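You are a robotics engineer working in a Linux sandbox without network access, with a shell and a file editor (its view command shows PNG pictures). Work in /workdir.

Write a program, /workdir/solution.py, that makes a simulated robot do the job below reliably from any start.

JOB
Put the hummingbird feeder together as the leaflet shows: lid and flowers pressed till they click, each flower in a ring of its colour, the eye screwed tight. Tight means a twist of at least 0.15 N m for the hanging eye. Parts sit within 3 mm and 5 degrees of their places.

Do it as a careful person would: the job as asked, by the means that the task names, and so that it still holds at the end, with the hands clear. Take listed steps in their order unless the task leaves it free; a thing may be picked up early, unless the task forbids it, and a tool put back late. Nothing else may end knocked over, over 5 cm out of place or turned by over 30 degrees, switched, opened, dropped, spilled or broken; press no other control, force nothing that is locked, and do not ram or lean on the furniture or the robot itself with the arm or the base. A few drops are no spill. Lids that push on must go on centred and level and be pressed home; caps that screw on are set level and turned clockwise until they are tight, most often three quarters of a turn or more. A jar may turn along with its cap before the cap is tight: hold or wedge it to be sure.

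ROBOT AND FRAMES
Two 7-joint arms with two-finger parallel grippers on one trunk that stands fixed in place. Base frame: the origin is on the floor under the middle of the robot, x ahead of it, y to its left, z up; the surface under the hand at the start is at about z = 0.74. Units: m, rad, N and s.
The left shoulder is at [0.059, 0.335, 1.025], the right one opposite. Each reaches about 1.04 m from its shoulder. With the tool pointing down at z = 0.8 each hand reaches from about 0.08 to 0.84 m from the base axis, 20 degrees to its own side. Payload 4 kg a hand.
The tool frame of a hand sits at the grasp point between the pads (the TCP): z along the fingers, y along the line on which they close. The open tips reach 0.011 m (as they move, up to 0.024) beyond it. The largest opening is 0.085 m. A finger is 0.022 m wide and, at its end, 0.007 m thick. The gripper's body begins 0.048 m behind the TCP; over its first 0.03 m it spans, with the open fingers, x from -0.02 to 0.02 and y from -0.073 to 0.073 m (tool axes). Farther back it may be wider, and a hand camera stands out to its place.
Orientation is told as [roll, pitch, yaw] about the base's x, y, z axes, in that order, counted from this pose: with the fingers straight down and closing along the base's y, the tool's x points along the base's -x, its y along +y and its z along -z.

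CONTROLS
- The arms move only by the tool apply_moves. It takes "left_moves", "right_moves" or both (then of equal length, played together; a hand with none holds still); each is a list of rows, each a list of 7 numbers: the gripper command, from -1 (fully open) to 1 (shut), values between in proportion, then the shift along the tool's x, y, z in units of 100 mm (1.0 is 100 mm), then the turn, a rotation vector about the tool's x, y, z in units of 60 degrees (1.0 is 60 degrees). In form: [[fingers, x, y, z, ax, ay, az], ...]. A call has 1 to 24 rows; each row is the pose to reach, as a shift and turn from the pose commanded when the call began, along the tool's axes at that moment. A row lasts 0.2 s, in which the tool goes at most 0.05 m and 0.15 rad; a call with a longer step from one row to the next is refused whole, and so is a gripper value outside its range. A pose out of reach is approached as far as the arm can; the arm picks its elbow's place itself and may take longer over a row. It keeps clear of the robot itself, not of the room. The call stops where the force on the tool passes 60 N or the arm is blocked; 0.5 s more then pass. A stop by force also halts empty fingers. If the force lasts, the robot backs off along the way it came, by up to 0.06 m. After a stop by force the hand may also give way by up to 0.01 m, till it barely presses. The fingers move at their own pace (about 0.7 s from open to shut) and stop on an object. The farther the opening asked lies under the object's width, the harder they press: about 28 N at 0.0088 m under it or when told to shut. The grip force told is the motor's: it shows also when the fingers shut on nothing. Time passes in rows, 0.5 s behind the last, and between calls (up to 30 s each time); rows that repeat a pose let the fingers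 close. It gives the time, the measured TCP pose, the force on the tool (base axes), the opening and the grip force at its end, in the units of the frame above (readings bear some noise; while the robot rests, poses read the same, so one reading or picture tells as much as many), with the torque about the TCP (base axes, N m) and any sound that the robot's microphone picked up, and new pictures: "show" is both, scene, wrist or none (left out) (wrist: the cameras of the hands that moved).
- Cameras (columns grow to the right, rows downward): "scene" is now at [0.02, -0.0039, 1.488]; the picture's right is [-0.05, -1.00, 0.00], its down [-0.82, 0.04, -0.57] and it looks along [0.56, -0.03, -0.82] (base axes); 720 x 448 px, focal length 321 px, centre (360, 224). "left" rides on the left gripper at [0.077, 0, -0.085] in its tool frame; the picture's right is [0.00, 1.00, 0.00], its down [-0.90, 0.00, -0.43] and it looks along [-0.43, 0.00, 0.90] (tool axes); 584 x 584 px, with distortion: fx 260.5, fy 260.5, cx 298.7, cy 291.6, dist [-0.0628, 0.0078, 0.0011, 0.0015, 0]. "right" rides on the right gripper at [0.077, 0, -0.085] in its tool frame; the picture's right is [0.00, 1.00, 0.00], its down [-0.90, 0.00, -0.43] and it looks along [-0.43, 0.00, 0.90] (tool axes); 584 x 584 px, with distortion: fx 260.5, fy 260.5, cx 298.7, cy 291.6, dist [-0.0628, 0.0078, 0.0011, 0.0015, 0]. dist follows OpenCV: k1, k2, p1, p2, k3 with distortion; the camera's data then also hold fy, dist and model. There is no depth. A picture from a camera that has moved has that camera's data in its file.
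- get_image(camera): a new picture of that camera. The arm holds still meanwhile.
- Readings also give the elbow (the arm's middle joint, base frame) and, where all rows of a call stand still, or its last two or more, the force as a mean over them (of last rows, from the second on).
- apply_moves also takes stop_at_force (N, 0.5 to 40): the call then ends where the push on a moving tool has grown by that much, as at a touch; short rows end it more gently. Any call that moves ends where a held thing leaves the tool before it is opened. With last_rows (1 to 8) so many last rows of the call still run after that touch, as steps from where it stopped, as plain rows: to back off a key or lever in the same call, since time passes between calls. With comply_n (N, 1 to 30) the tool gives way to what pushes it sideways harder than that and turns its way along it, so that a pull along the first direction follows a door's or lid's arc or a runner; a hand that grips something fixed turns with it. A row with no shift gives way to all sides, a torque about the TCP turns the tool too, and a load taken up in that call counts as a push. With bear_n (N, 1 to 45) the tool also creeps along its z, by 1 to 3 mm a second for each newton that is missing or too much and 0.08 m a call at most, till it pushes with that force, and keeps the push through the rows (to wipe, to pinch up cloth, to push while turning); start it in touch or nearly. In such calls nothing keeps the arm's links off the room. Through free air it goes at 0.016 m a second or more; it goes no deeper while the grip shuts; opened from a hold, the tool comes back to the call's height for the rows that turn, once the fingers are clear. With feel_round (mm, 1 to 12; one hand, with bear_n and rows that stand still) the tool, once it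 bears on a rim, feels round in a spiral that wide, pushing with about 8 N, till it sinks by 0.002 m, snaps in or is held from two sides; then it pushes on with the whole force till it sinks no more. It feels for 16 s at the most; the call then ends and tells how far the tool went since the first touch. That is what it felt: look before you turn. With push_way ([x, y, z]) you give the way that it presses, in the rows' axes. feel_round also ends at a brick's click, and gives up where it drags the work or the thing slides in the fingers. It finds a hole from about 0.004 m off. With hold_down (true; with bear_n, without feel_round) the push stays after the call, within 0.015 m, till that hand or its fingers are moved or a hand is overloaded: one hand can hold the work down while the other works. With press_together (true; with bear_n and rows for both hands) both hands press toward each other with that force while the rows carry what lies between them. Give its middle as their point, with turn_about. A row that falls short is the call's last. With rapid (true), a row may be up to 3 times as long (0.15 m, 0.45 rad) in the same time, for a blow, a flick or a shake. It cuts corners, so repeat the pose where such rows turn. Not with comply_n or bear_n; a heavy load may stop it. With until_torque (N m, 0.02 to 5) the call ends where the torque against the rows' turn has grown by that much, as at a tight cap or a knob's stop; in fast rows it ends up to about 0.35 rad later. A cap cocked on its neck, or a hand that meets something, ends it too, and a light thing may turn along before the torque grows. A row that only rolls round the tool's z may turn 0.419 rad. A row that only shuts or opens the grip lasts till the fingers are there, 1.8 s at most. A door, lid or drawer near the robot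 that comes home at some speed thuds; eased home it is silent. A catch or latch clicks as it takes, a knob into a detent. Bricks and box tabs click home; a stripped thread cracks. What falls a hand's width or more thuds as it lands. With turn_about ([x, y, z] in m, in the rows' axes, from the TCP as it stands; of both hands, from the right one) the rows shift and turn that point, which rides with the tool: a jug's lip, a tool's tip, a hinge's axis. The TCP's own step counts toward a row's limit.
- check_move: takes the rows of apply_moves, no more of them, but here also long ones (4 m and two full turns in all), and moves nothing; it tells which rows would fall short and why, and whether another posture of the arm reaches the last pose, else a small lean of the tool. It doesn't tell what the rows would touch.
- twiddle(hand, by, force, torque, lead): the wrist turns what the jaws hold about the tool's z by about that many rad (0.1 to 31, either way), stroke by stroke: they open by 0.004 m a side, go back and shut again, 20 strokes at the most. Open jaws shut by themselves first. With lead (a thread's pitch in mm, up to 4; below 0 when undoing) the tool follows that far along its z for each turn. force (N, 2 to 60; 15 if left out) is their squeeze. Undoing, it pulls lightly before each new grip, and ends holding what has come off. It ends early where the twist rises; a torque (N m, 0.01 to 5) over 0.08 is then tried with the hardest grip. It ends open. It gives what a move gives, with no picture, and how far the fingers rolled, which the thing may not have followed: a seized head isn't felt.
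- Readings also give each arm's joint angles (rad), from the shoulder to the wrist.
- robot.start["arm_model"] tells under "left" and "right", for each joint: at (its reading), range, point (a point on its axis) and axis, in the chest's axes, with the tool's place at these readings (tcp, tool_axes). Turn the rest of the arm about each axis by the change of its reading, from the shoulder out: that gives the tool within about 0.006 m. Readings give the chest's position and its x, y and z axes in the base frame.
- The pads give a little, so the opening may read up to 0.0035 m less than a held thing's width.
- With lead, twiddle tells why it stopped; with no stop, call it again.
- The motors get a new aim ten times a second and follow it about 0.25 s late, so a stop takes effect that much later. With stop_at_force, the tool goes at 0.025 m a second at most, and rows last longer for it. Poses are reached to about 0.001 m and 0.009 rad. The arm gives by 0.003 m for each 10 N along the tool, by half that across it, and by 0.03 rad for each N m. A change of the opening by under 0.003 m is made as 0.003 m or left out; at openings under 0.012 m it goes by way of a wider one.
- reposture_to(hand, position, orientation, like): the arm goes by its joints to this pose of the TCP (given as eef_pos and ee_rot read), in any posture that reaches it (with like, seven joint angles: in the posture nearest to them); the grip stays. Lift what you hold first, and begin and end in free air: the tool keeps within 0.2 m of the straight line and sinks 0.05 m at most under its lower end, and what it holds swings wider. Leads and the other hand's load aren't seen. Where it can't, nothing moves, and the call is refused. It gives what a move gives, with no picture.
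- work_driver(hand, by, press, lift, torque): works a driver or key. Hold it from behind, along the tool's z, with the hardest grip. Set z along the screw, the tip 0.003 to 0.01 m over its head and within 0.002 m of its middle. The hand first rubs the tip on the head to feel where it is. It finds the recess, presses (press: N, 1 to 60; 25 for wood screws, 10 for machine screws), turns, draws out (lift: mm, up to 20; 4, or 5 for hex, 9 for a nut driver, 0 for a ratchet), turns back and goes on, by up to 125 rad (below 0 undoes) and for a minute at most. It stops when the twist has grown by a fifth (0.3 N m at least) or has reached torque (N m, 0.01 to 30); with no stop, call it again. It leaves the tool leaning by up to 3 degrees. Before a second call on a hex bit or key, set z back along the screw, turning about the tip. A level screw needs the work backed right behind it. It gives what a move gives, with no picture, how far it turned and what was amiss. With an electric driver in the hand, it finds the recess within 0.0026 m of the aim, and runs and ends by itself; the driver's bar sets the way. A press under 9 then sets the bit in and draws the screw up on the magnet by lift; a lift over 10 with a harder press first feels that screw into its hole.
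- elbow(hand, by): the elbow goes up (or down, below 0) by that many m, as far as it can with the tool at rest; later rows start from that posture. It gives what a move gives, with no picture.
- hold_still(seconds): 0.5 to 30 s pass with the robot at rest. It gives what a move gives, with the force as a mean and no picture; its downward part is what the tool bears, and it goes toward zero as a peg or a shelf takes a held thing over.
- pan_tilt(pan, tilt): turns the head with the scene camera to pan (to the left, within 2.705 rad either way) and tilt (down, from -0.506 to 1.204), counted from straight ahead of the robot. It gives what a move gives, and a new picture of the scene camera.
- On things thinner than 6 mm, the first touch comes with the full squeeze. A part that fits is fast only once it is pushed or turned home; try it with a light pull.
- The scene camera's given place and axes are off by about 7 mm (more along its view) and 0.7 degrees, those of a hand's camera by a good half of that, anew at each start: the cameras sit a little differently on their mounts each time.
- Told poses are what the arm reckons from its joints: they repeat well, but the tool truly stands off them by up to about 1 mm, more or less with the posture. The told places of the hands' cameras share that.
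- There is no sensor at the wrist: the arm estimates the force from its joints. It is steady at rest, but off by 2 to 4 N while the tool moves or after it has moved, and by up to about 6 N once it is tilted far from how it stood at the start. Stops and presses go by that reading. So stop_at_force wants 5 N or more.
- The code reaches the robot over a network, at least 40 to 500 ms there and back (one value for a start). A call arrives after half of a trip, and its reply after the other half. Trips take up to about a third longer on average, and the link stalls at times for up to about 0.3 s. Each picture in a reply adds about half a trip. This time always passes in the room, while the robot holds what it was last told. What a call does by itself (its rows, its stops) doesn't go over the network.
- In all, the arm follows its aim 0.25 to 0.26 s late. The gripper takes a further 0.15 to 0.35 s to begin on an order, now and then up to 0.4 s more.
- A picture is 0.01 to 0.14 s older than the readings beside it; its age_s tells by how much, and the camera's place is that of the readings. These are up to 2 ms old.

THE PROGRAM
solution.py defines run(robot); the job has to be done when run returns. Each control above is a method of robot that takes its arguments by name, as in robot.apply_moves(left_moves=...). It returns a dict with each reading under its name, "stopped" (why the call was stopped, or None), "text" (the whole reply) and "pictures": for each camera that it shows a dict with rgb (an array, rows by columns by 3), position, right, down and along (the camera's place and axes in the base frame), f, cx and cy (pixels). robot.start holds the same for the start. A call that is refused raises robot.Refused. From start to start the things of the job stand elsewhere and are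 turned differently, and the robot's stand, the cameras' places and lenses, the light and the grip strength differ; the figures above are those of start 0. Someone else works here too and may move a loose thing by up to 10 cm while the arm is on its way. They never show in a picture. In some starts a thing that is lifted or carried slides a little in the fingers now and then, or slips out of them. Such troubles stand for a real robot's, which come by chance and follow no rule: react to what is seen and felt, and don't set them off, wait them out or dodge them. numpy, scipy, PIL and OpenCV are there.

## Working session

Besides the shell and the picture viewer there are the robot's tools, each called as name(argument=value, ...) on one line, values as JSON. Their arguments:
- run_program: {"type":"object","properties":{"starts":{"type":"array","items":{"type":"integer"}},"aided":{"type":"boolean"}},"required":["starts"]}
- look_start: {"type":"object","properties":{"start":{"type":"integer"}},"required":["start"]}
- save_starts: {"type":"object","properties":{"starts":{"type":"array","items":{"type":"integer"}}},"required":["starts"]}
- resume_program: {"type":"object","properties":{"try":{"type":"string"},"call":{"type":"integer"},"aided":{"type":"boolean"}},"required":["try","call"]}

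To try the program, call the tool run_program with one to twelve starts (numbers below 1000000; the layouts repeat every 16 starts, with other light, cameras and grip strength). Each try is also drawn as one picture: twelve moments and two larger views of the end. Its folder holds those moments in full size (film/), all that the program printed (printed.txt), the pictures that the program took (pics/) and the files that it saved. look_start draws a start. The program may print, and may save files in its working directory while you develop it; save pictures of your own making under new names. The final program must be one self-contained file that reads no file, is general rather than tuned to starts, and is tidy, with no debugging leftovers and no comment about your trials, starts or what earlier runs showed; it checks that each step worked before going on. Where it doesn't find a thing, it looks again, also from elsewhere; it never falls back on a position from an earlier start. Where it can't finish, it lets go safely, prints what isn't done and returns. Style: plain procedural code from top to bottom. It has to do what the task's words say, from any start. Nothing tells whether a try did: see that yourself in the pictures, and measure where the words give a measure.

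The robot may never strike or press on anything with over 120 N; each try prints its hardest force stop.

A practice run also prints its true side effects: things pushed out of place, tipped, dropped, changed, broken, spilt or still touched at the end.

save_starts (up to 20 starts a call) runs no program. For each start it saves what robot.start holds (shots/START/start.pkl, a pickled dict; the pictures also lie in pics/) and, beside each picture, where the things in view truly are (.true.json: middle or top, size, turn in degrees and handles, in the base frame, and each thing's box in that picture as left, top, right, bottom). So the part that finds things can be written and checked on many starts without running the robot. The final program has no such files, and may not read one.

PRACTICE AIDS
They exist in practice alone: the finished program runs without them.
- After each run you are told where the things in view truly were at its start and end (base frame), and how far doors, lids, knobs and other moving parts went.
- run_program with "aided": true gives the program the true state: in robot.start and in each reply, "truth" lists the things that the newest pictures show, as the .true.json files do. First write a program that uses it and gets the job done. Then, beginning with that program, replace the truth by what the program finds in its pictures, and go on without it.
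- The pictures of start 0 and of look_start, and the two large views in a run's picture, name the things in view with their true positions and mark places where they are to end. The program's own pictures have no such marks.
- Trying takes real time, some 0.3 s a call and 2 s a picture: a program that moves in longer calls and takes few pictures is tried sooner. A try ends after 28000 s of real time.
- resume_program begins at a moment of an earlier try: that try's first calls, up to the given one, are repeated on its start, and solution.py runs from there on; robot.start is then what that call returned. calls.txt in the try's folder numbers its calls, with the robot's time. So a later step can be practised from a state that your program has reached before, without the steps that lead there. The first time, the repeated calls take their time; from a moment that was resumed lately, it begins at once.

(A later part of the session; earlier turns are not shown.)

```bash
cd /workdir; cat src/60_planning.py src/70_handling.py src/80_steps.py
```

```text
# ---------------------------------------------------------------- planning

def grip_pose(kind, bearing, lean):
    """The tool's pose in the part's own frame, for taking it by its upper end."""
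    part = PARTS[kind]
    inset = 0.009 * np.sin(lean)
    pose = tool_pose(np.zeros(3), bearing, lean)
    on_axis = apply(pose, [-inset, 0, finger_reach(part.width)])
    return shifted(pose, (part.corner + (0.011 - inset) * np.sin(lean)) * UP - on_axis)


def foot_grips(thing, height, width):
    """Poses of the tool in the part's own frame for taking it by its lower end, each with an extra cost."""
    point, axis = apply(thing.pose, height * UP), thing.pose[:3, 2]
    lowest = points_of(thing.kind, thing.pose)[:, 2].min()
    for bearing, lean, roll in product(ALL_ROUND if axis[2] < -0.9 else [bearing_of(-axis)],
                                       (0, 0.3, -0.3), (0, 0.25, -0.25)):
        tool = tool_pose(np.zeros(3), bearing, lean)
        tool = frame(rotvec=roll * heading(bearing)) @ tool
        tool = shifted(tool, point - apply(tool, (finger_reach(width) - 0.007) * UP))
        short = max(lowest + 0.0025 - hand_points(tool, width + GAPE)[:, 2].min(), 0)
        yield 3 * abs(lean) + 8 * abs(roll), inv(thing.pose) @ shifted(tool, short * UP)


def seats_of(kind):
    """The poses in which a part of that kind would sit right, at any turn that it may have."""
    places = [bot.feeder[:3, 3]]
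    if kind in FLOWERS:
        places = [place for port, place in enumerate(ports_of(bot.feeder, 0))
                  if FLOWERS[port % 2] == kind and port not in bot.filled]
    turns = bearing_of(bot.feeder[:3, 0]) + (SIXTH / 2 + THIRD * np.arange(3) if kind == "perch" else ALL_ROUND)
    return [frame(np.append(place[:2], TABLE + PARTS[kind].seat), turn * UP) for place, turn in product(places, turns)]


def obstacles(but=None):
    """Points on the loose parts, on the feeder as far as it is built, and on the bounds of the work area."""
    points = [points_of(thing.kind, thing.pose) for thing in bot.things if thing is not but]
    points.append(points_of("dish", shifted(bot.feeder, -PARTS["lid"].seat * UP)))
    points += [points_of(kind, bot.feeder @ pose) for kind, pose in bot.fitted]
    return np.vstack(points + bot.bounds)


def work_area():
    """Points on a fence round the parts: what stands beyond them and to their sides isn't known."""
    places = np.array([thing.pose[:2, 3] for thing in bot.things])
    (far, left), right = places.max(axis=0), np.percentile(places[:, 1], 20)
    return np.array([[(far + 0.03 + 0.55 * height, left - step, TABLE + height),
                      (far - step / 2, left + 0.09, TABLE + height),
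                      (far - step / 2, right - 0.25, TABLE + 1.3 * height)]
                     for height, step in product(np.arange(0.02, 0.16, 0.012), np.arange(0, 1, 0.012))]).reshape(-1, 3)


def way_to(kind, tool):
    """The poses that the tool passes through to put a part in its seat; for the eye, a stroke of the wrist too."""
    turns = (0, np.pi / 2, np.pi) if kind == "eye" else (0,)
    return [shifted(tool, max(0.92 - tool[2, 3], 0) * UP)] + [tool @ frame(rotvec=turn * UP) for turn in turns]


def strain(hand, way, opening, *groups):
    """The cost of coming straight down to a pose: hard postures count, and near misses of the groups of points."""
    cost, pose = effort(hand, *way), way[1]
    if not np.isfinite(cost) or hand_points(pose, opening)[:, 2].min() < TABLE + 0.0005:
        return np.inf
    cost += 4 * max(0.05 - SIDE[hand] * pose[1, 3], 0) + abs(pose[2, 0]) * (1 - np.cos(bearing_of(pose[:3, 0])))
    for points in groups:
        gap = min(clearance(shifted(pose, height * UP), opening, points) for height in (0, 0.02, 0.04, 0.07))
        cost += 25 * max(1 - gap / 0.008, 0) ** 2
    return cost


def best_seat(hand, kind, grip):
    """The least cost of putting a part that is held so into a seat, and that seat."""
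    around = obstacles()
    return min(((strain(hand, way_to(kind, seat @ grip), PARTS[kind].width + RELEASE, around), seat)
                for seat in seats_of(kind)), key=lambda option: option[0], default=(np.inf, None))


def seat_costs(kind):
    """For each hand and lean of the grip, the cost of seating the part. The cost has a limit, since a part that
    can't be seated as it is held can be put down nearer and taken again."""
    return {(hand, lean): min(best_seat(hand, kind, grip_pose(kind, PARTS[kind].bearings[0], lean))[0], 40)
            + 2 * (FULL_LEAN - lean)
            for hand, lean in product(bot.calibrated, (0,) if kind == "eye" else (FULL_LEAN, 0.35, 0))}


def plan_pick(thing, onward):
    """The hand, grip and width for picking the part up, and whether it must then be passed to the other hand."""
    kind, part = thing.kind, PARTS[thing.kind]
    rests = getattr(part, "rests", {0: None})
    by_foot = rests[min(rests, key=lambda tilt: abs(np.radians(tilt) - tilt_of(thing.pose)))]
    if by_foot:
        width = by_foot[1]
        options = [(extra + min(cost for (taker, _), cost in onward.items() if taker != hand), hand, grip)
                   for hand in HANDS for extra, grip in foot_grips(thing, *by_foot)]
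    else:
        width = part.width
        grips = [(cost, hand, grip_pose(kind, bearing, lean))
                 for (hand, lean), cost in onward.items() for bearing in part.bearings]
        options = [(cost + 10 * abs((thing.pose @ grip)[2, 1]), hand, grip) for cost, hand, grip in grips]
    around, itself = obstacles(but=thing), points_of(kind, thing.pose)
    costs = [cost + strain(hand, way_to(None, thing.pose @ grip), width + GAPE, around, itself)
             for cost, hand, grip in options]
    if not np.isfinite(min(costs)):
        raise Trouble(f"the {kind} is out of reach")
    _, hand, grip = options[np.argmin(costs)]
    return hand, grip, width, bool(by_foot)


def drawn_back(tool):
    return tool @ frame([0, 0, -0.09])


def effort_aloft(hand, tool):
    """The cost of a pose in the air between the arms, reached along the tool's own axis."""
    if hand_points(drawn_back(tool), 0.04)[:, 2].min() < ROD_TOP + 0.03:
        return np.inf
    return effort(hand, drawn_back(tool), tool)


def plan_pass(giver, onward):
    """Where in the air the part is passed on, and the grip with which the other hand takes it."""
    taker, held = OTHER[giver], bot.held[giver]
    part = PARTS[held.kind]
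    offers = []
    for x, swing, slope, spin in product((0.45, 0.55), (0, -0.5, 0.5), (0.6, 0.9, 1.2, 1.5), ALL_ROUND[::2]):
        offer = frame([x, 0, TRAVEL_Z], swing * UP) @ frame(rotvec=(-SIDE[taker] * slope, 0, 0)) @ frame(rotvec=spin * UP)
        offers.append((effort_aloft(giver, offer @ inv(held.pose)), offer))
    giver_points = hand_points(inv(held.pose), width_of(giver))
    grips = []
    for (hand, lean), bearing in product(onward, part.bearings):
        if hand == taker:
            grip = grip_pose(held.kind, bearing, lean)
            gap = clearance(grip, part.width + GAPE, giver_points)
            crossed = abs((held.pose @ grip)[1, 1])
            grips.append((onward[hand, lean] + 25 * max(1 - gap / 0.008, 0) ** 2 + 5 * crossed, grip))
    options = [(cost + extra + effort_aloft(taker, offer @ grip), offer, grip)
               for cost, offer in sorted(offers, key=lambda offer: offer[0])[:60]
               for extra, grip in sorted(grips, key=lambda grip: grip[0])[:6]]
    cost, offer, grip = min(options, key=lambda option: option[0])
    if not np.isfinite(cost):
        raise Trouble(f"the {held.kind} can't be passed to the {taker} hand")
    return offer, grip


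# ---------------------------------------------------------------- handling

def descend(hand, tool, force=7):
    """Goes down to the pose gently, and stops at a touch. Returns how far above it the tool then is.
    A brush from the side also stops the tool, so it goes on for as long as it gets any farther."""
    while True:
        before = pose_of(hand)[2, 3]
        stopped = move(hand, tool, step=0.005, stop_at_force=force)
        check_grip(hand)
        above = pose_of(hand)[2, 3] - tool[2, 3]
        if not stopped or above < 0.008 or before - pose_of(hand)[2, 3] < 0.001:
            return above


def check_grip(hand):
    if bot.held[hand] and width_of(hand) < 0.002:
        kind, bot.held[hand] = bot.held[hand].kind, None
        raise Trouble(f"the {kind} slipped out of the {hand} hand")


def shut_on(hand, kind, pose, width, tilt=0.0):
    """Shuts the fingers on a part that has that pose in the tool's frame, and checks that they have it."""
    set_opening(hand, 0)
    if abs(width_of(hand) - width + 0.001) > 0.004:
        set_opening(hand, width + GAPE)
        raise Trouble(f"the {hand} hand didn't get the {kind}")
    bot.held[hand] = SimpleNamespace(kind=kind, pose=pose, tilt=tilt)


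def let_go(hand):
    set_opening(hand, width_of(hand) + RELEASE)
    bot.held[hand] = None


def look_again(hand, thing):
    """A last look at a part from just above, since it may have been moved."""
    views, leeway = [look(hand)], np.array([0.003, 0.003, 0, 0, 0, 0])
    if thing.kind in LARGE:
        pose = measure_round(views, thing.kind, thing.pose, 3 * leeway)
    else:
        evidence = evidence_of(views, thing.kind, middle_of(thing.kind, thing.pose), 0.0005)
        pose, score = refined(evidence, thing.kind, thing.pose, leeway)
        pose = pose if score > 0.7 else None
    if pose is None or apart(pose, thing.pose) > 0.006:
        raise Trouble(f"the {thing.kind} is no longer where it was")
    thing.pose = pose


def pick_up(hand, thing, grip, width, tilt):
    travel(hand, *way_to(None, thing.pose @ grip))
    set_opening(hand, width + GAPE)
    go(hand, shifted(thing.pose @ grip, 0.06 * UP))
    look_again(hand, thing)
    tool = thing.pose @ grip
    go(hand, shifted(tool, 0.04 * UP), tolerance=0.0006)
    above = descend(hand, tool)
    if above > 0.003:
        bot.bounds.append(apply(pose_of(hand), box_points(hand_boxes(width + GAPE)[[0, 3]], 2).reshape(-1, 3)))
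        raise Trouble(f"the {hand} hand met something beside the {thing.kind}")
    shut_on(hand, thing.kind, inv(shifted(tool, above * UP)) @ thing.pose, width, tilt)
    bot.things = [other for other in bot.things if other is not thing]
    go(hand, shifted(tool, 0.03 * UP), step=0.01)
    rise(hand)
    check_grip(hand)


def pass_on(giver, offer, grip):
    """The other hand takes the part over in the air."""
    taker, held = OTHER[giver], bot.held[giver]
    offering, taking = offer @ inv(held.pose), offer @ grip
    travel(giver, drawn_back(offering), offering)
    travel(taker, drawn_back(taking), taking, alone=False)
    set_opening(taker, PARTS[held.kind].width + GAPE + 0.004)
    go(giver, offering, tolerance=0.0007)
    check_grip(giver)
    try:
        go(taker, shifted(taking, 0.035 * offer[:3, 2]), tolerance=0.0007)
        go(taker, taking, step=0.005, stop_at_force=8)
        shut_on(taker, held.kind, inv(grip), PARTS[held.kind].width)
        let_go(giver)
    finally:
        empty = taker if bot.held[giver] else giver
        move(empty, drawn_back(pose_of(empty)))
        park(empty)
    check_grip(taker)


def measure_hold(hand, view):
    """Corrects where the held part sits in the fingers."""
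    held, tool = bot.held[hand], pose_of(hand)
    mark = PARTS[held.kind].mark
    if mark:
        expected = apply(tool @ held.pose, mark[0] * UP)
        centre, clarity = round_centre(unmasked(view), expected, *mark[1:], 0.007)
        if clarity > 0.45:
            held.pose = inv(tool) @ shifted(tool @ held.pose, centre - expected)


def aim_at_seat(hand):
    """Carries the held part to the feeder, and measures both from there. Returns the seat to put it in."""
    kind = bot.held[hand].kind
    for _ in range(3):
        cost, seat = best_seat(hand, kind, inv(bot.held[hand].pose))
        if not np.isfinite(cost):
            raise Trouble(f"the {hand} hand can't reach the seat of the {kind}")
        way = way_to(kind, seat @ inv(bot.held[hand].pose))
        height = apply(way[0], CAMERA_IN_TOOL)[2]
        aside = max((0.23 if kind == "lid" else 0.11) - 0.25 * (FULL_LEAN - np.arcsin(way[0][2, 0])), 0)
        looks = {turn: camera_over(bot.feeder[:3, 3], height, way[0], *(aside * heading(turn))[:2])
                 for turn in (0.0, -0.6, 0.6, -1.2, 1.2)}
        travel_easiest(hand, [(abs(turn), [pose] + way) for turn, pose in looks.items()])
        check_grip(hand)
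        view = look(hand)
        measure_hold(hand, view)
        if kind == "lid":
            dish = shifted(measure_dish(view), PARTS["lid"].seat * UP)
            bot.feeder = dish if apart(dish, bot.feeder) > 0.005 else bot.feeder
        else:
            bot.filled |= {port for port, full in measure_feeder(view).items() if full}
        if not seats_of(kind):
            raise Trouble(f"no seat is free for the {kind}")
        nearest = min(seats_of(kind), key=lambda other: apart(other, seat) + 0.01 * norm(rotvec_of(inv(other) @ seat)))
        if apart(nearest, seat) < 0.015:
            return nearest
    raise Trouble("the feeder doesn't stay put")


def feel_for_hole(hand):
    rest(hand, 4, bear_n=8, feel_round=4, push_way=(-pose_of(hand)[2, :3]).tolist())
    bot.aim[hand] = pose_of(hand)
    check_grip(hand)


def thread(hand, seat):
    """Lowers the held part over the rod or into its port, as far as it goes without force.
    Returns the tool's pose for the part's seat, and how far above that the tool is."""
    part = PARTS[bot.held[hand].kind]
    tool = seat @ inv(bot.held[hand].pose)
    entry = shifted(tool, (part.entry + 0.007) * UP)
    go(hand, shifted(tool, (ROD_TOP + 0.02 - seat[2, 3]) * UP))
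    if descend(hand, entry) < 0.002:
        go(hand, entry, tolerance=0.0003)
    if descend(hand, shifted(tool, -0.004 * UP)) - 0.004 > max(part.entry - 0.004, 0.0015):
        feel_for_hole(hand)
        tool = shifted(tool, (pose_of(hand) - tool)[:3, 3] * [1, 1, 0])
        descend(hand, shifted(tool, -0.004 * UP))
    return tool, pose_of(hand)[2, 3] - tool[2, 3]


def put_in_seat(hand):
    """Seats the held part, presses it home if it is to click, and lets go. Returns the seat."""
    kind = bot.held[hand].kind
    part = PARTS[kind]
    for _ in range(3):
        seat = aim_at_seat(hand)
        bot.sounds = ""
        tool, above = thread(hand, seat)
        if above < part.entry - 0.004:
            for force in (part.click, 1.6 * part.click) if part.click else ():
                descend(hand, shifted(tool, -0.014 * UP), force)
                if "snap" in bot.sounds:
                    break
            let_go(hand)
            rise(hand)
            return seat
        rise(hand)
    raise Trouble(f"the {kind} doesn't go into its seat")


def put_down(hand):
    """Sets the held part down on a free spot of the table, where both hands can reach it if there is room."""
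    held = bot.held[hand]
    around = obstacles()
    radius = norm(np.vstack(SHAPES[held.kind]), axis=1).max()
    spots = [np.array([x, y, TABLE]) for x, y in product(np.arange(0.32, 0.57, 0.04), np.arange(-0.28, 0.4, 0.04))]
    spots.sort(key=lambda spot: 10 * max(radius + 0.04 - norm((around - spot)[:, :2], axis=1).min(), 0)
               + norm(spot[:2] - [0.42, 0]))
    for spot in spots:
        poses = [resting(held.kind, spot, held.tilt, turn) for turn in ALL_ROUND]
        costs = [strain(hand, way_to(None, pose @ inv(held.pose)), width_of(hand) + RELEASE, around) for pose in poses]
        if min(costs) < 15:
            pose = poses[np.argmin(costs)]
            way = way_to(None, pose @ inv(held.pose))
            travel(hand, *way)
            go(hand, shifted(way[1], 0.05 * UP))
            descend(hand, shifted(way[1], -0.005 * UP), 6)
            let_go(hand)
            bot.things.append(SimpleNamespace(kind=held.kind, pose=pose, doubt=0))
            return
    raise Trouble(f"there is no room to put the {held.kind} down")


# ---------------------------------------------------------------- the steps

def fetch(kind):
    """Finds a part and takes it by its upper end. Returns the hand that has it."""
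    thing = find(kind)
    onward = seat_costs(kind)
    hand, grip, width, by_foot = plan_pick(thing, onward)
    pick_up(hand, thing, grip, width, tilt_of(thing.pose) * by_foot)
    if by_foot:
        pass_on(hand, *plan_pass(hand, onward))
        return OTHER[hand]
    return hand


def find_dish():
    """Measures where the dish stands, once a hand's camera has been checked on the lid."""
    if not bot.calibrated:
        lids = [thing.pose for thing in bot.things if thing.kind == "lid"]
        if not lids:
            survey(wide=True)
            lids = [thing.pose for thing in bot.things if thing.kind == "lid"]
        if not lids:
            raise Trouble("no lid is to be seen")
        calibrate(nearer_hand(lids[0][:3, 3]), lids[0])
    dish = find("dish")
    bot.feeder = shifted(dish.pose, PARTS["lid"].seat * UP)
    bot.things = [thing for thing in bot.things if thing is not dish]


def confirm_seated(hand, kind, seat):
    """Looks whether the part that was just put on sits where it belongs, and notes it as fitted."""
    views = close_views(hand, bot.feeder[:3, 3])
    filled = measure_feeder(*views)
    if kind == "lid":
        pose = measure_lid(views, seat[2, 3], np.array([0.02, 0.02, 0.02, 0.05, 0.05, 0.3]))[0]
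    else:
        seat = min(seats_of(kind), key=lambda other: apart(other, seat) + 0.01 * norm(rotvec_of(inv(other) @ seat)))
        pose = measure_round(views, kind, seat, np.array([0.02, 0.02, 0.02, 0, 0, 0]))
    if pose is None or apart(pose, seat) > 0.0035 or abs(pose[2, 3] - seat[2, 3]) > 0.006 or tilt_of(pose) > 0.05:
        raise Trouble(f"the {kind} doesn't sit right")
    if kind == "perch" and abs(wrapped(spoke_bearing(views[0], pose) - bearing_of(seat[:3, 0]), THIRD)) > 0.06:
        raise Trouble("the perch's spokes don't lie midway between the flowers")
    bot.filled |= {port for port, full in filled.items() if full}
    bot.fitted.append((kind, inv(bot.feeder) @ seat))


def hold_feeder(hand):
    """Presses the feeder onto the table with shut fingers, which come in from the side onto a flower's head."""
    ways = []
    for top, turn in product(ports_of(bot.feeder, 0.0235), (0, -0.3, 0.3)):
        tool = tool_pose(np.zeros(3), bearing_of(top - bot.feeder[:3, 3]) + turn, -0.9)
        tool = shifted(tool, top - apply(tool, [0.011, 0, finger_reach(0)]))
        above = shifted(tool, 0.018 * UP)
        ways.append((5 * abs(turn), [above @ frame([0, 0, -0.13]), above, tool]))
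    set_opening(hand, 0)
    _, above, tool = travel_easiest(hand, ways, alone=False)
    go(hand, above, tolerance=0.001)
    if descend(hand, shifted(tool, -0.005 * UP)) > 0.01:
        raise Trouble("the fingers met something above the flowers")
    rest(hand, 6, bear_n=22, hold_down=True, push_way=(-tool[2, :3]).tolist())


def release_feeder(hand):
    bot.aim[hand] = pose_of(hand)
    move(hand, shifted(pose_of(hand), 0.03 * UP), step=0.01)
    move(hand, pose_of(hand) @ frame([0, 0, -0.13]))
    park(hand)


def roll(hand, angle, step, lead=THREAD_PITCH, **options):
    """Turns the tool about its own axis, clockwise from above, following the thread. Returns why it stopped."""
    turns = np.linspace(0, angle, int(abs(angle) / step) + 2)[1:]
    stopped = play(hand, [(lead * turn / (2 * np.pi) * UP, turn * UP) for turn in turns], **options)
    bot.aim[hand] = pose_of(hand)
    return stopped


def screw_down(hand):
    """Turns the eye, half a turn at a time, until the twist stops the wrist twice running. Returns the turns made."""
    start, strokes, stops = pose_of(hand), 0, 0
    while stops < 2:
        done = wrapped(bearing_of((inv(start) @ pose_of(hand))[:3, 0]) - np.pi / 2) + np.pi / 2
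        if roll(hand, max(np.pi - done, 0.3), 0.25 if strokes < 10 else 0.14, until_torque=TIGHT):
            stops += 1
            continue
        strokes, stops = strokes + 1, 0
        if strokes > 18:
            raise Trouble("the eye turns without getting tight")
        set_opening(hand, 0.045)
        roll(hand, -np.pi, 0.4, lead=0)
        go(hand, shifted(start, -strokes * THREAD_PITCH / 2 * UP), tolerance=0.0006)
        set_opening(hand, 0)
        if not 0.002 < width_of(hand) < 0.012:
            raise Trouble("the eye is no longer between the fingers")
    return (strokes + done / np.pi) / 2


def fit_eye(hand):
    seat = aim_at_seat(hand)
    thread(hand, seat)
    try:
        hold_feeder(OTHER[hand])
        bot.held[hand] = None
        turns = screw_down(hand)
    finally:
        if not bot.held[hand]:
            set_opening(hand, 0.045)
        release_feeder(OTHER[hand])
    rise(hand)
    print(f"The eye was tight after {turns:.1f} turns.")


def fit(kind):
    if not bot.surveyed:
        survey()
        bot.bounds = bot.bounds or [work_area()]
    if kind == "lid":
        find_dish()
    else:
        for hand in HANDS:
            if hand not in bot.calibrated:
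                calibrate(hand, bot.feeder)
    hand = fetch(kind)
    if kind == "eye":
        fit_eye(hand)
    else:
        confirm_seated(hand, kind, put_in_seat(hand))


def recover():
    """Gets both hands empty and into free air after something went wrong."""
    for hand in HANDS:
        bot.aim[hand] = pose_of(hand)
        rise(hand)
    for hand in HANDS:
        if bot.held[hand] and width_of(hand) > 0.002:
            put_down(hand)
            rise(hand)
        bot.held[hand] = None
    bot.surveyed = False


def attempt(kind):
    """Fits one part, with fresh looks after each mishap. Returns whether it is in place."""
    for _ in range(TRIES):
        try:
            fit(kind)
            return True
        except Trouble as trouble:
            print(f"While fitting the {kind}: {trouble}.")
        try:
            recover()
        except Trouble as trouble:
            print(f"While making room: {trouble}.")
    return False


def run(robot):
    vars(bot).update(robot=robot, reply=robot.start, sounds="", held=dict.fromkeys(HANDS),
                     opening=dict.fromkeys(HANDS, FULL_OPENING), mount=dict.fromkeys(HANDS, np.eye(4)), calibrated=[],
                     things=[], bounds=[], surveyed=False, feeder=frame([0.5, 0, TABLE]), fitted=[], filled=set(),
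                     to_do=list(STEPS))
    bot.aim = {hand: pose_of(hand) for hand in HANDS}
    while bot.to_do and attempt(bot.to_do[0]):
        print(f"The {bot.to_do.pop(0)} is in place.")
    for hand in HANDS:
        park(hand)
    print("Not done: " + ", ".join(bot.to_do) + "." if bot.to_do else "The feeder is complete.")
```

```bash
cd /workdir; cat driver.py dev.py ed.py res.sh sheet.py t_crop.py; ls runs
```

```text
# development driver: runs the program with logging and comparisons against the truth
import copy,traceback,os
exec(open('/workdir/dev.py').read())
exec(source())
_run=run
TRIES=globals().get('DEV_TRIES',TRIES)
G=globals()
def _truth(kind,near=None):
    for e in P.log[::-1][:3]:
        T=[t for t in e['truth'] or [] if NAMES.get(t['name'])==kind]
        if T: return min(T,key=lambda t:norm(np.array(t['centre'])-near)) if near is not None else T[0]
def _cmp(kind,pose):
    c=apply(pose,np.array([0,0,(np.vstack(SHAPES[kind])[:,2].max())/2]))
    t=_truth(kind,c); s=f"{kind} at {c} tilt {np.degrees(tilt_of(pose)):.0f} turn {np.degrees(bearing_of(pose[:3,0])):.1f}"
    if t: s+=f" | err {((c-t['centre'])*1000).round(1)} true tilt {t['tilt']} yaw {t['yaw']}"
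    return s
def _d(tool): return 'b%d l%d'%(np.degrees(bearing_of(tool[:3,0])),np.degrees(np.arcsin(tool[2,0])))
def _wrap(name,after=None,before=None,tag=None):
    f=G[name]
    def g(*a,**k):
        old=P.tag
        if tag: P.tag=tag(*a,**k)
        if before: before(*a,**k)
        try: r=f(*a,**k)
        finally: P.tag=old
        if after:
            try: after(r,*a,**k)
            except Exception: traceback.print_exc()
        return r
    G[name]=g
def _state(kind):
    st={k:v for k,v in vars(bot).items() if k not in('robot','reply')}
    pickle.dump(st,open(f'state_{P.n}.pkl','wb')); print(f"== #{P.n} t={bot.reply['clock']:.0f} {kind}")
def _examined(r,thing): print('  examine',r,_cmp(thing.kind,thing.pose))
def _ms(r,views,kind,place): print(f'     match {kind} {r[1]:.3f} tilt {np.degrees(tilt_of(r[0])):.0f} z {points_of(kind,r[0])[:,2].min():.4f}')
def _hold(r,hand,view):
    h=bot.held[hand]; print('  held',_cmp(h.kind,pose_of(hand)@h.pose),'moved',((pose_of(hand)@h.pose-pose_of(hand)@G['_h0'])[:3,3]*1000).round(1))
def _instrument():
    _wrap('fit',before=_state)
    _wrap('survey',tag=lambda **k:'survey',after=lambda r,**k:print('  survey',[(t.kind,*t.pose[:2,3].round(2).tolist()) for t in bot.things]))
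    _wrap('calibrate',tag=lambda *a:'calibrate',after=lambda r,h,l:print('  mount',h,(bot.mount[h][:3,3]*1000).round(1),(rotvec_of(bot.mount[h])*1000).round(1)))
    _wrap('examine',tag=lambda t:'examine '+t.kind,after=_examined)
    _wrap('match_small',after=_ms)
    _wrap('look_again',tag=lambda h,t:'again '+t.kind,after=lambda r,h,t:print('  again',_cmp(t.kind,t.pose)))
    _wrap('pick_up',before=lambda h,t,g,*a:print('  pick',h,_d(t.pose@g)),after=lambda r,h,*a:print('  width',width_of(h)))
    _wrap('aim_at_seat',tag=lambda h:'aim '+bot.held[h].kind,after=lambda r,h:print('  aim',h,_d(r@inv(bot.held[h].pose)),_cmp('lid',bot.feeder) if bot.fitted else _cmp('dish',shifted(bot.feeder,-.026*UP))))
    _wrap('measure_hold',before=lambda h,v:G.update(_h0=bot.held[h].pose),after=_hold)
    _wrap('measure_dish',after=lambda r,v:print('  ',_cmp('dish',r)))
    _wrap('thread',after=lambda r,*a:print(f'  thread above {r[1]*1000:.1f}'))
    _wrap('confirm_seated',tag=lambda h,k,s:'confirm '+k)
    _wrap('measure_round',after=lambda r,v,k,*a:P.tag.startswith('confirm') and print('     round',len(v),r is not None and _cmp(k,r)))
    _wrap('pass_on',tag=lambda *a:'pass')
    _wrap('roll',after=lambda r,h,a,*x,**k:r and print(f'     roll {a:.2f}',pose_of(h)[:3,3],bot.reply[h+'_ft_force'],bot.reply[h+'_ft_torque'],width_of(h),r))
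def run(robot):
    global P
    P=Proxy(robot,globals().get('VERBOSE',1)); P.n=globals().get('CALL',0)
    P.extra=lambda h:dict(mount=bot.mount.get(h),held=copy.deepcopy(bot.held.get(h)),feeder=bot.feeder)
    _instrument()
    try:
        if RESUME:
            vars(bot).update(pickle.load(open(RESUME,'rb')),robot=P,reply=robot.start)
            if 'left_eef_pos' not in robot.start: bot.reply=P.hold_still(seconds=0.5)
            main()
        else: _run(P)
    finally:
        print('cpu',time.process_time(),'clock',P.last['clock'],'calls',P.n); P.save()
def main():
    while bot.to_do and attempt(bot.to_do[0]): print(f"The {bot.to_do.pop(0)} is in place.")
    for hand in HANDS: park(hand)
import glob,pickle,time,json,os
import numpy as np
np.set_printoptions(precision=4,suppress=True,linewidth=170)
def source(): return ''.join(open(f).read() for f in sorted(glob.glob('/workdir/src/*.py')))
class Proxy:
    def __init__(s,robot,verbose=1):
        s._r=robot; s.start=robot.start; s.Refused=robot.Refused; s.log=[]; s.last=robot.start; s.verbose=verbose; s.n=0; s.tag=''; s.extra=lambda h:{}
    def __getattr__(s,name):
        f=getattr(s._r,name)
        def g(**kw):
            s.n+=1
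            try: r=f(**kw)
            except s.Refused as e:
                s.n-=1; print('      REFUSED',name,str(e)[:300],{k:np.round(v,2).tolist() for k,v in kw.items() if k in('position','like')},s.last.get(str(kw.get('hand'))+'_joint angles')); raise
            if 'left_eef_pos' in r: s.last=r
            for c,p in (r.get('pictures') or {}).items():
                s.log.append(dict(n=s.n,tag=s.tag,h=c,pic=p,r={k:v for k,v in s.last.items() if k not in('pictures','text','arm_model','truth')},truth=r.get('truth'),**s.extra(c)))
            if name!='get_image' and name!='check_move':
                h=kw.get('hand') or ('left' if 'left_moves' in kw else 'right')
                extra={k:v for k,v in r.items() if k not in s.start and 'joints allow' not in k and 'mean force' not in k and k not in('pictures','truth') and not k.startswith('stopped') and 'still pressing' not in k and 'stops so far' not in k}
                if s.verbose>1 or (s.verbose and (r['stopped'] or extra)):
                    opt={k:v for k,v in kw.items() if k in('stop_at_force','bear_n','feel_round','until_torque')}
                    print(f"    #{s.n} {r['clock']:.1f} {name[:5]} {h[0]} p",r[h+'_eef_pos'],'F',r[h+'_ft_force'],'w',r[h+'_gripper_width'],r[h+'_grasp_force'],opt or '',(r['stopped'] or '').replace('the force on the tool changed by as much as was asked','FORCE').split('; the commanded')[0][:130],extra or '')
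            return r
        return g
    def save(s):
        import cv2
        for e in s.log:
            if 'rgb' in e['pic']:
                p=dict(e['pic']); p['png']=cv2.imencode('.png',p.pop('rgb'))[1]; e['pic']=p
        pickle.dump(s.log,open('log.pkl','wb'))
def load(run):
    import cv2
    L=pickle.load(open(glob.glob(f'/workdir/runs/{run}*')[0]+'/log.pkl','rb'))
    for e in L:
        if 'png' in e['pic']: e['pic']['rgb']=cv2.imdecode(e['pic'].pop('png'),1)
    return L
NAMES={'feeder dish':'dish','red feeder lid':'lid','yellow feeder flower':'yellow flower','white feeder flower':'white flower','perch ring':'perch','spacer tube':'spacer','ant moat':'moat','hanging eye':'eye'}
def mkview(G,pic,r,h,mount=None,held=None):
    from types import SimpleNamespace as NS
    G['bot'].reply=r; G['bot'].held={h:held}; G['bot'].mount={h:np.eye(4) if mount is None else mount}
    G['bot'].robot=NS(get_image=lambda camera:{'pictures':{h:pic}})
    return G['look'](h)
def sub(f,a,b):
    import glob
    f=glob.glob(f'/workdir/src/{f}*')[0] if f[0].isdigit() else f
    s=open(f).read(); assert s.count(a)==1,(f,s.count(a),a); open(f,'w').write(s.replace(a,b))
def func(f,name,new):
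    import glob,re
    f=glob.glob(f'/workdir/src/{f}*')[0]
    s=open(f).read(); m=re.search(r'^def '+name+r'\(.*?(?=^def |^# -----|\Z)',s,re.S|re.M); assert m,name
    tail='\n\n\n' if m.group(0).endswith('\n\n\n') else '\n'
    open(f,'w').write(s[:m.start()]+(new.strip('\n')+tail if new.strip() else '')+s[m.end():])
#!/bin/bash
# res.sh RUN STATE CALL [extra]
if [ "$1" = none ]; then printf "RESUME=None\n$2\nexec(open('/workdir/driver.py').read())\n" > /workdir/solution.py
else printf "RESUME='$(ls -d /workdir/runs/$1*)/state_$2.pkl'\nCALL=${3:-$2}\n$4\nexec(open('/workdir/driver.py').read())\n" > /workdir/solution.py; fi
cat /workdir/solution.py
import sys,cv2,numpy as np
from dev import load
L=load(sys.argv[1])
idx=eval(sys.argv[2]) if len(sys.argv)>2 else range(len(L))
ims=[]
for i in idx:
    e=L[i]; im=e['pic']['rgb'][...,::-1]
    if e['h']=='scene': im=cv2.resize(im[40:332,214:506],(584,584),interpolation=cv2.INTER_CUBIC)
    else: im=im[::-1,::-1].copy()
    cv2.putText(im,f"{i} #{e['n']} {e['h'][0]} {e['tag']}",(5,575),0,0.7,(255,255,0),2); ims.append(im)
n=4 if len(ims)>9 else 3 if len(ims)>4 else 2
while len(ims)%n: ims.append(ims[0]*0)
o=np.vstack([np.hstack(ims[i:i+n]) for i in range(0,len(ims),n)])
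if n>=3: o=cv2.resize(o,None,fx=2.4/n,fy=2.4/n,interpolation=cv2.INTER_AREA)
cv2.imwrite('pics/a.png',o)
import sys
exec(open('dev.py').read()); exec(source())
L=load(sys.argv[1]); G=globals(); ims=[]
for i in eval(sys.argv[2]):
    e=L[i]; v=mkview(G,e['pic'],e['r'],e['h'],e['mount'])
    for t in e['truth']:
        if NAMES.get(t['name']) in eval(sys.argv[3]):
            c=np.array(t['centre']); p=project(v,c); d=norm(c-v.pose[:3,3]); r=0.028/d*260
            if not (r<p[0]<584-r and r<p[1]<584-r): continue
            M=np.array([[-r/100,0,p[0]+r],[0,-r/100,p[1]+r]])
            ims.append(cv2.warpAffine(e['pic']['rgb'],M,(200,200),flags=cv2.INTER_CUBIC|cv2.WARP_INVERSE_MAP)[...,::-1].copy())
            cv2.putText(ims[-1],f"{i} t{t['tilt']}",(2,14),0,0.5,(255,255,0),1)
n=7
while len(ims)%n: ims.append(ims[0]*0)
cv2.imwrite('pics/a.png',np.vstack([np.hstack(ims[i:i+n]) for i in range(0,len(ims),n)]))
002_start1
003_start0
004_start0
005_start11
005_start7
005_start8
006_start11
007_start11
008_start11
009_start11
010_start11
011_start11
012_start11
013_start11
014_start11
015_start11
016_start11
017_start11
018_start11
019_start11
020_start11
022_start103
023_start0
024_start0
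025_start0
026_start0
027_start0
028_start0
029_start0
030_start0
031_start1
031_start2
031_start3
031_start4
031_start5
031_start6
031_start7
031_start8
```

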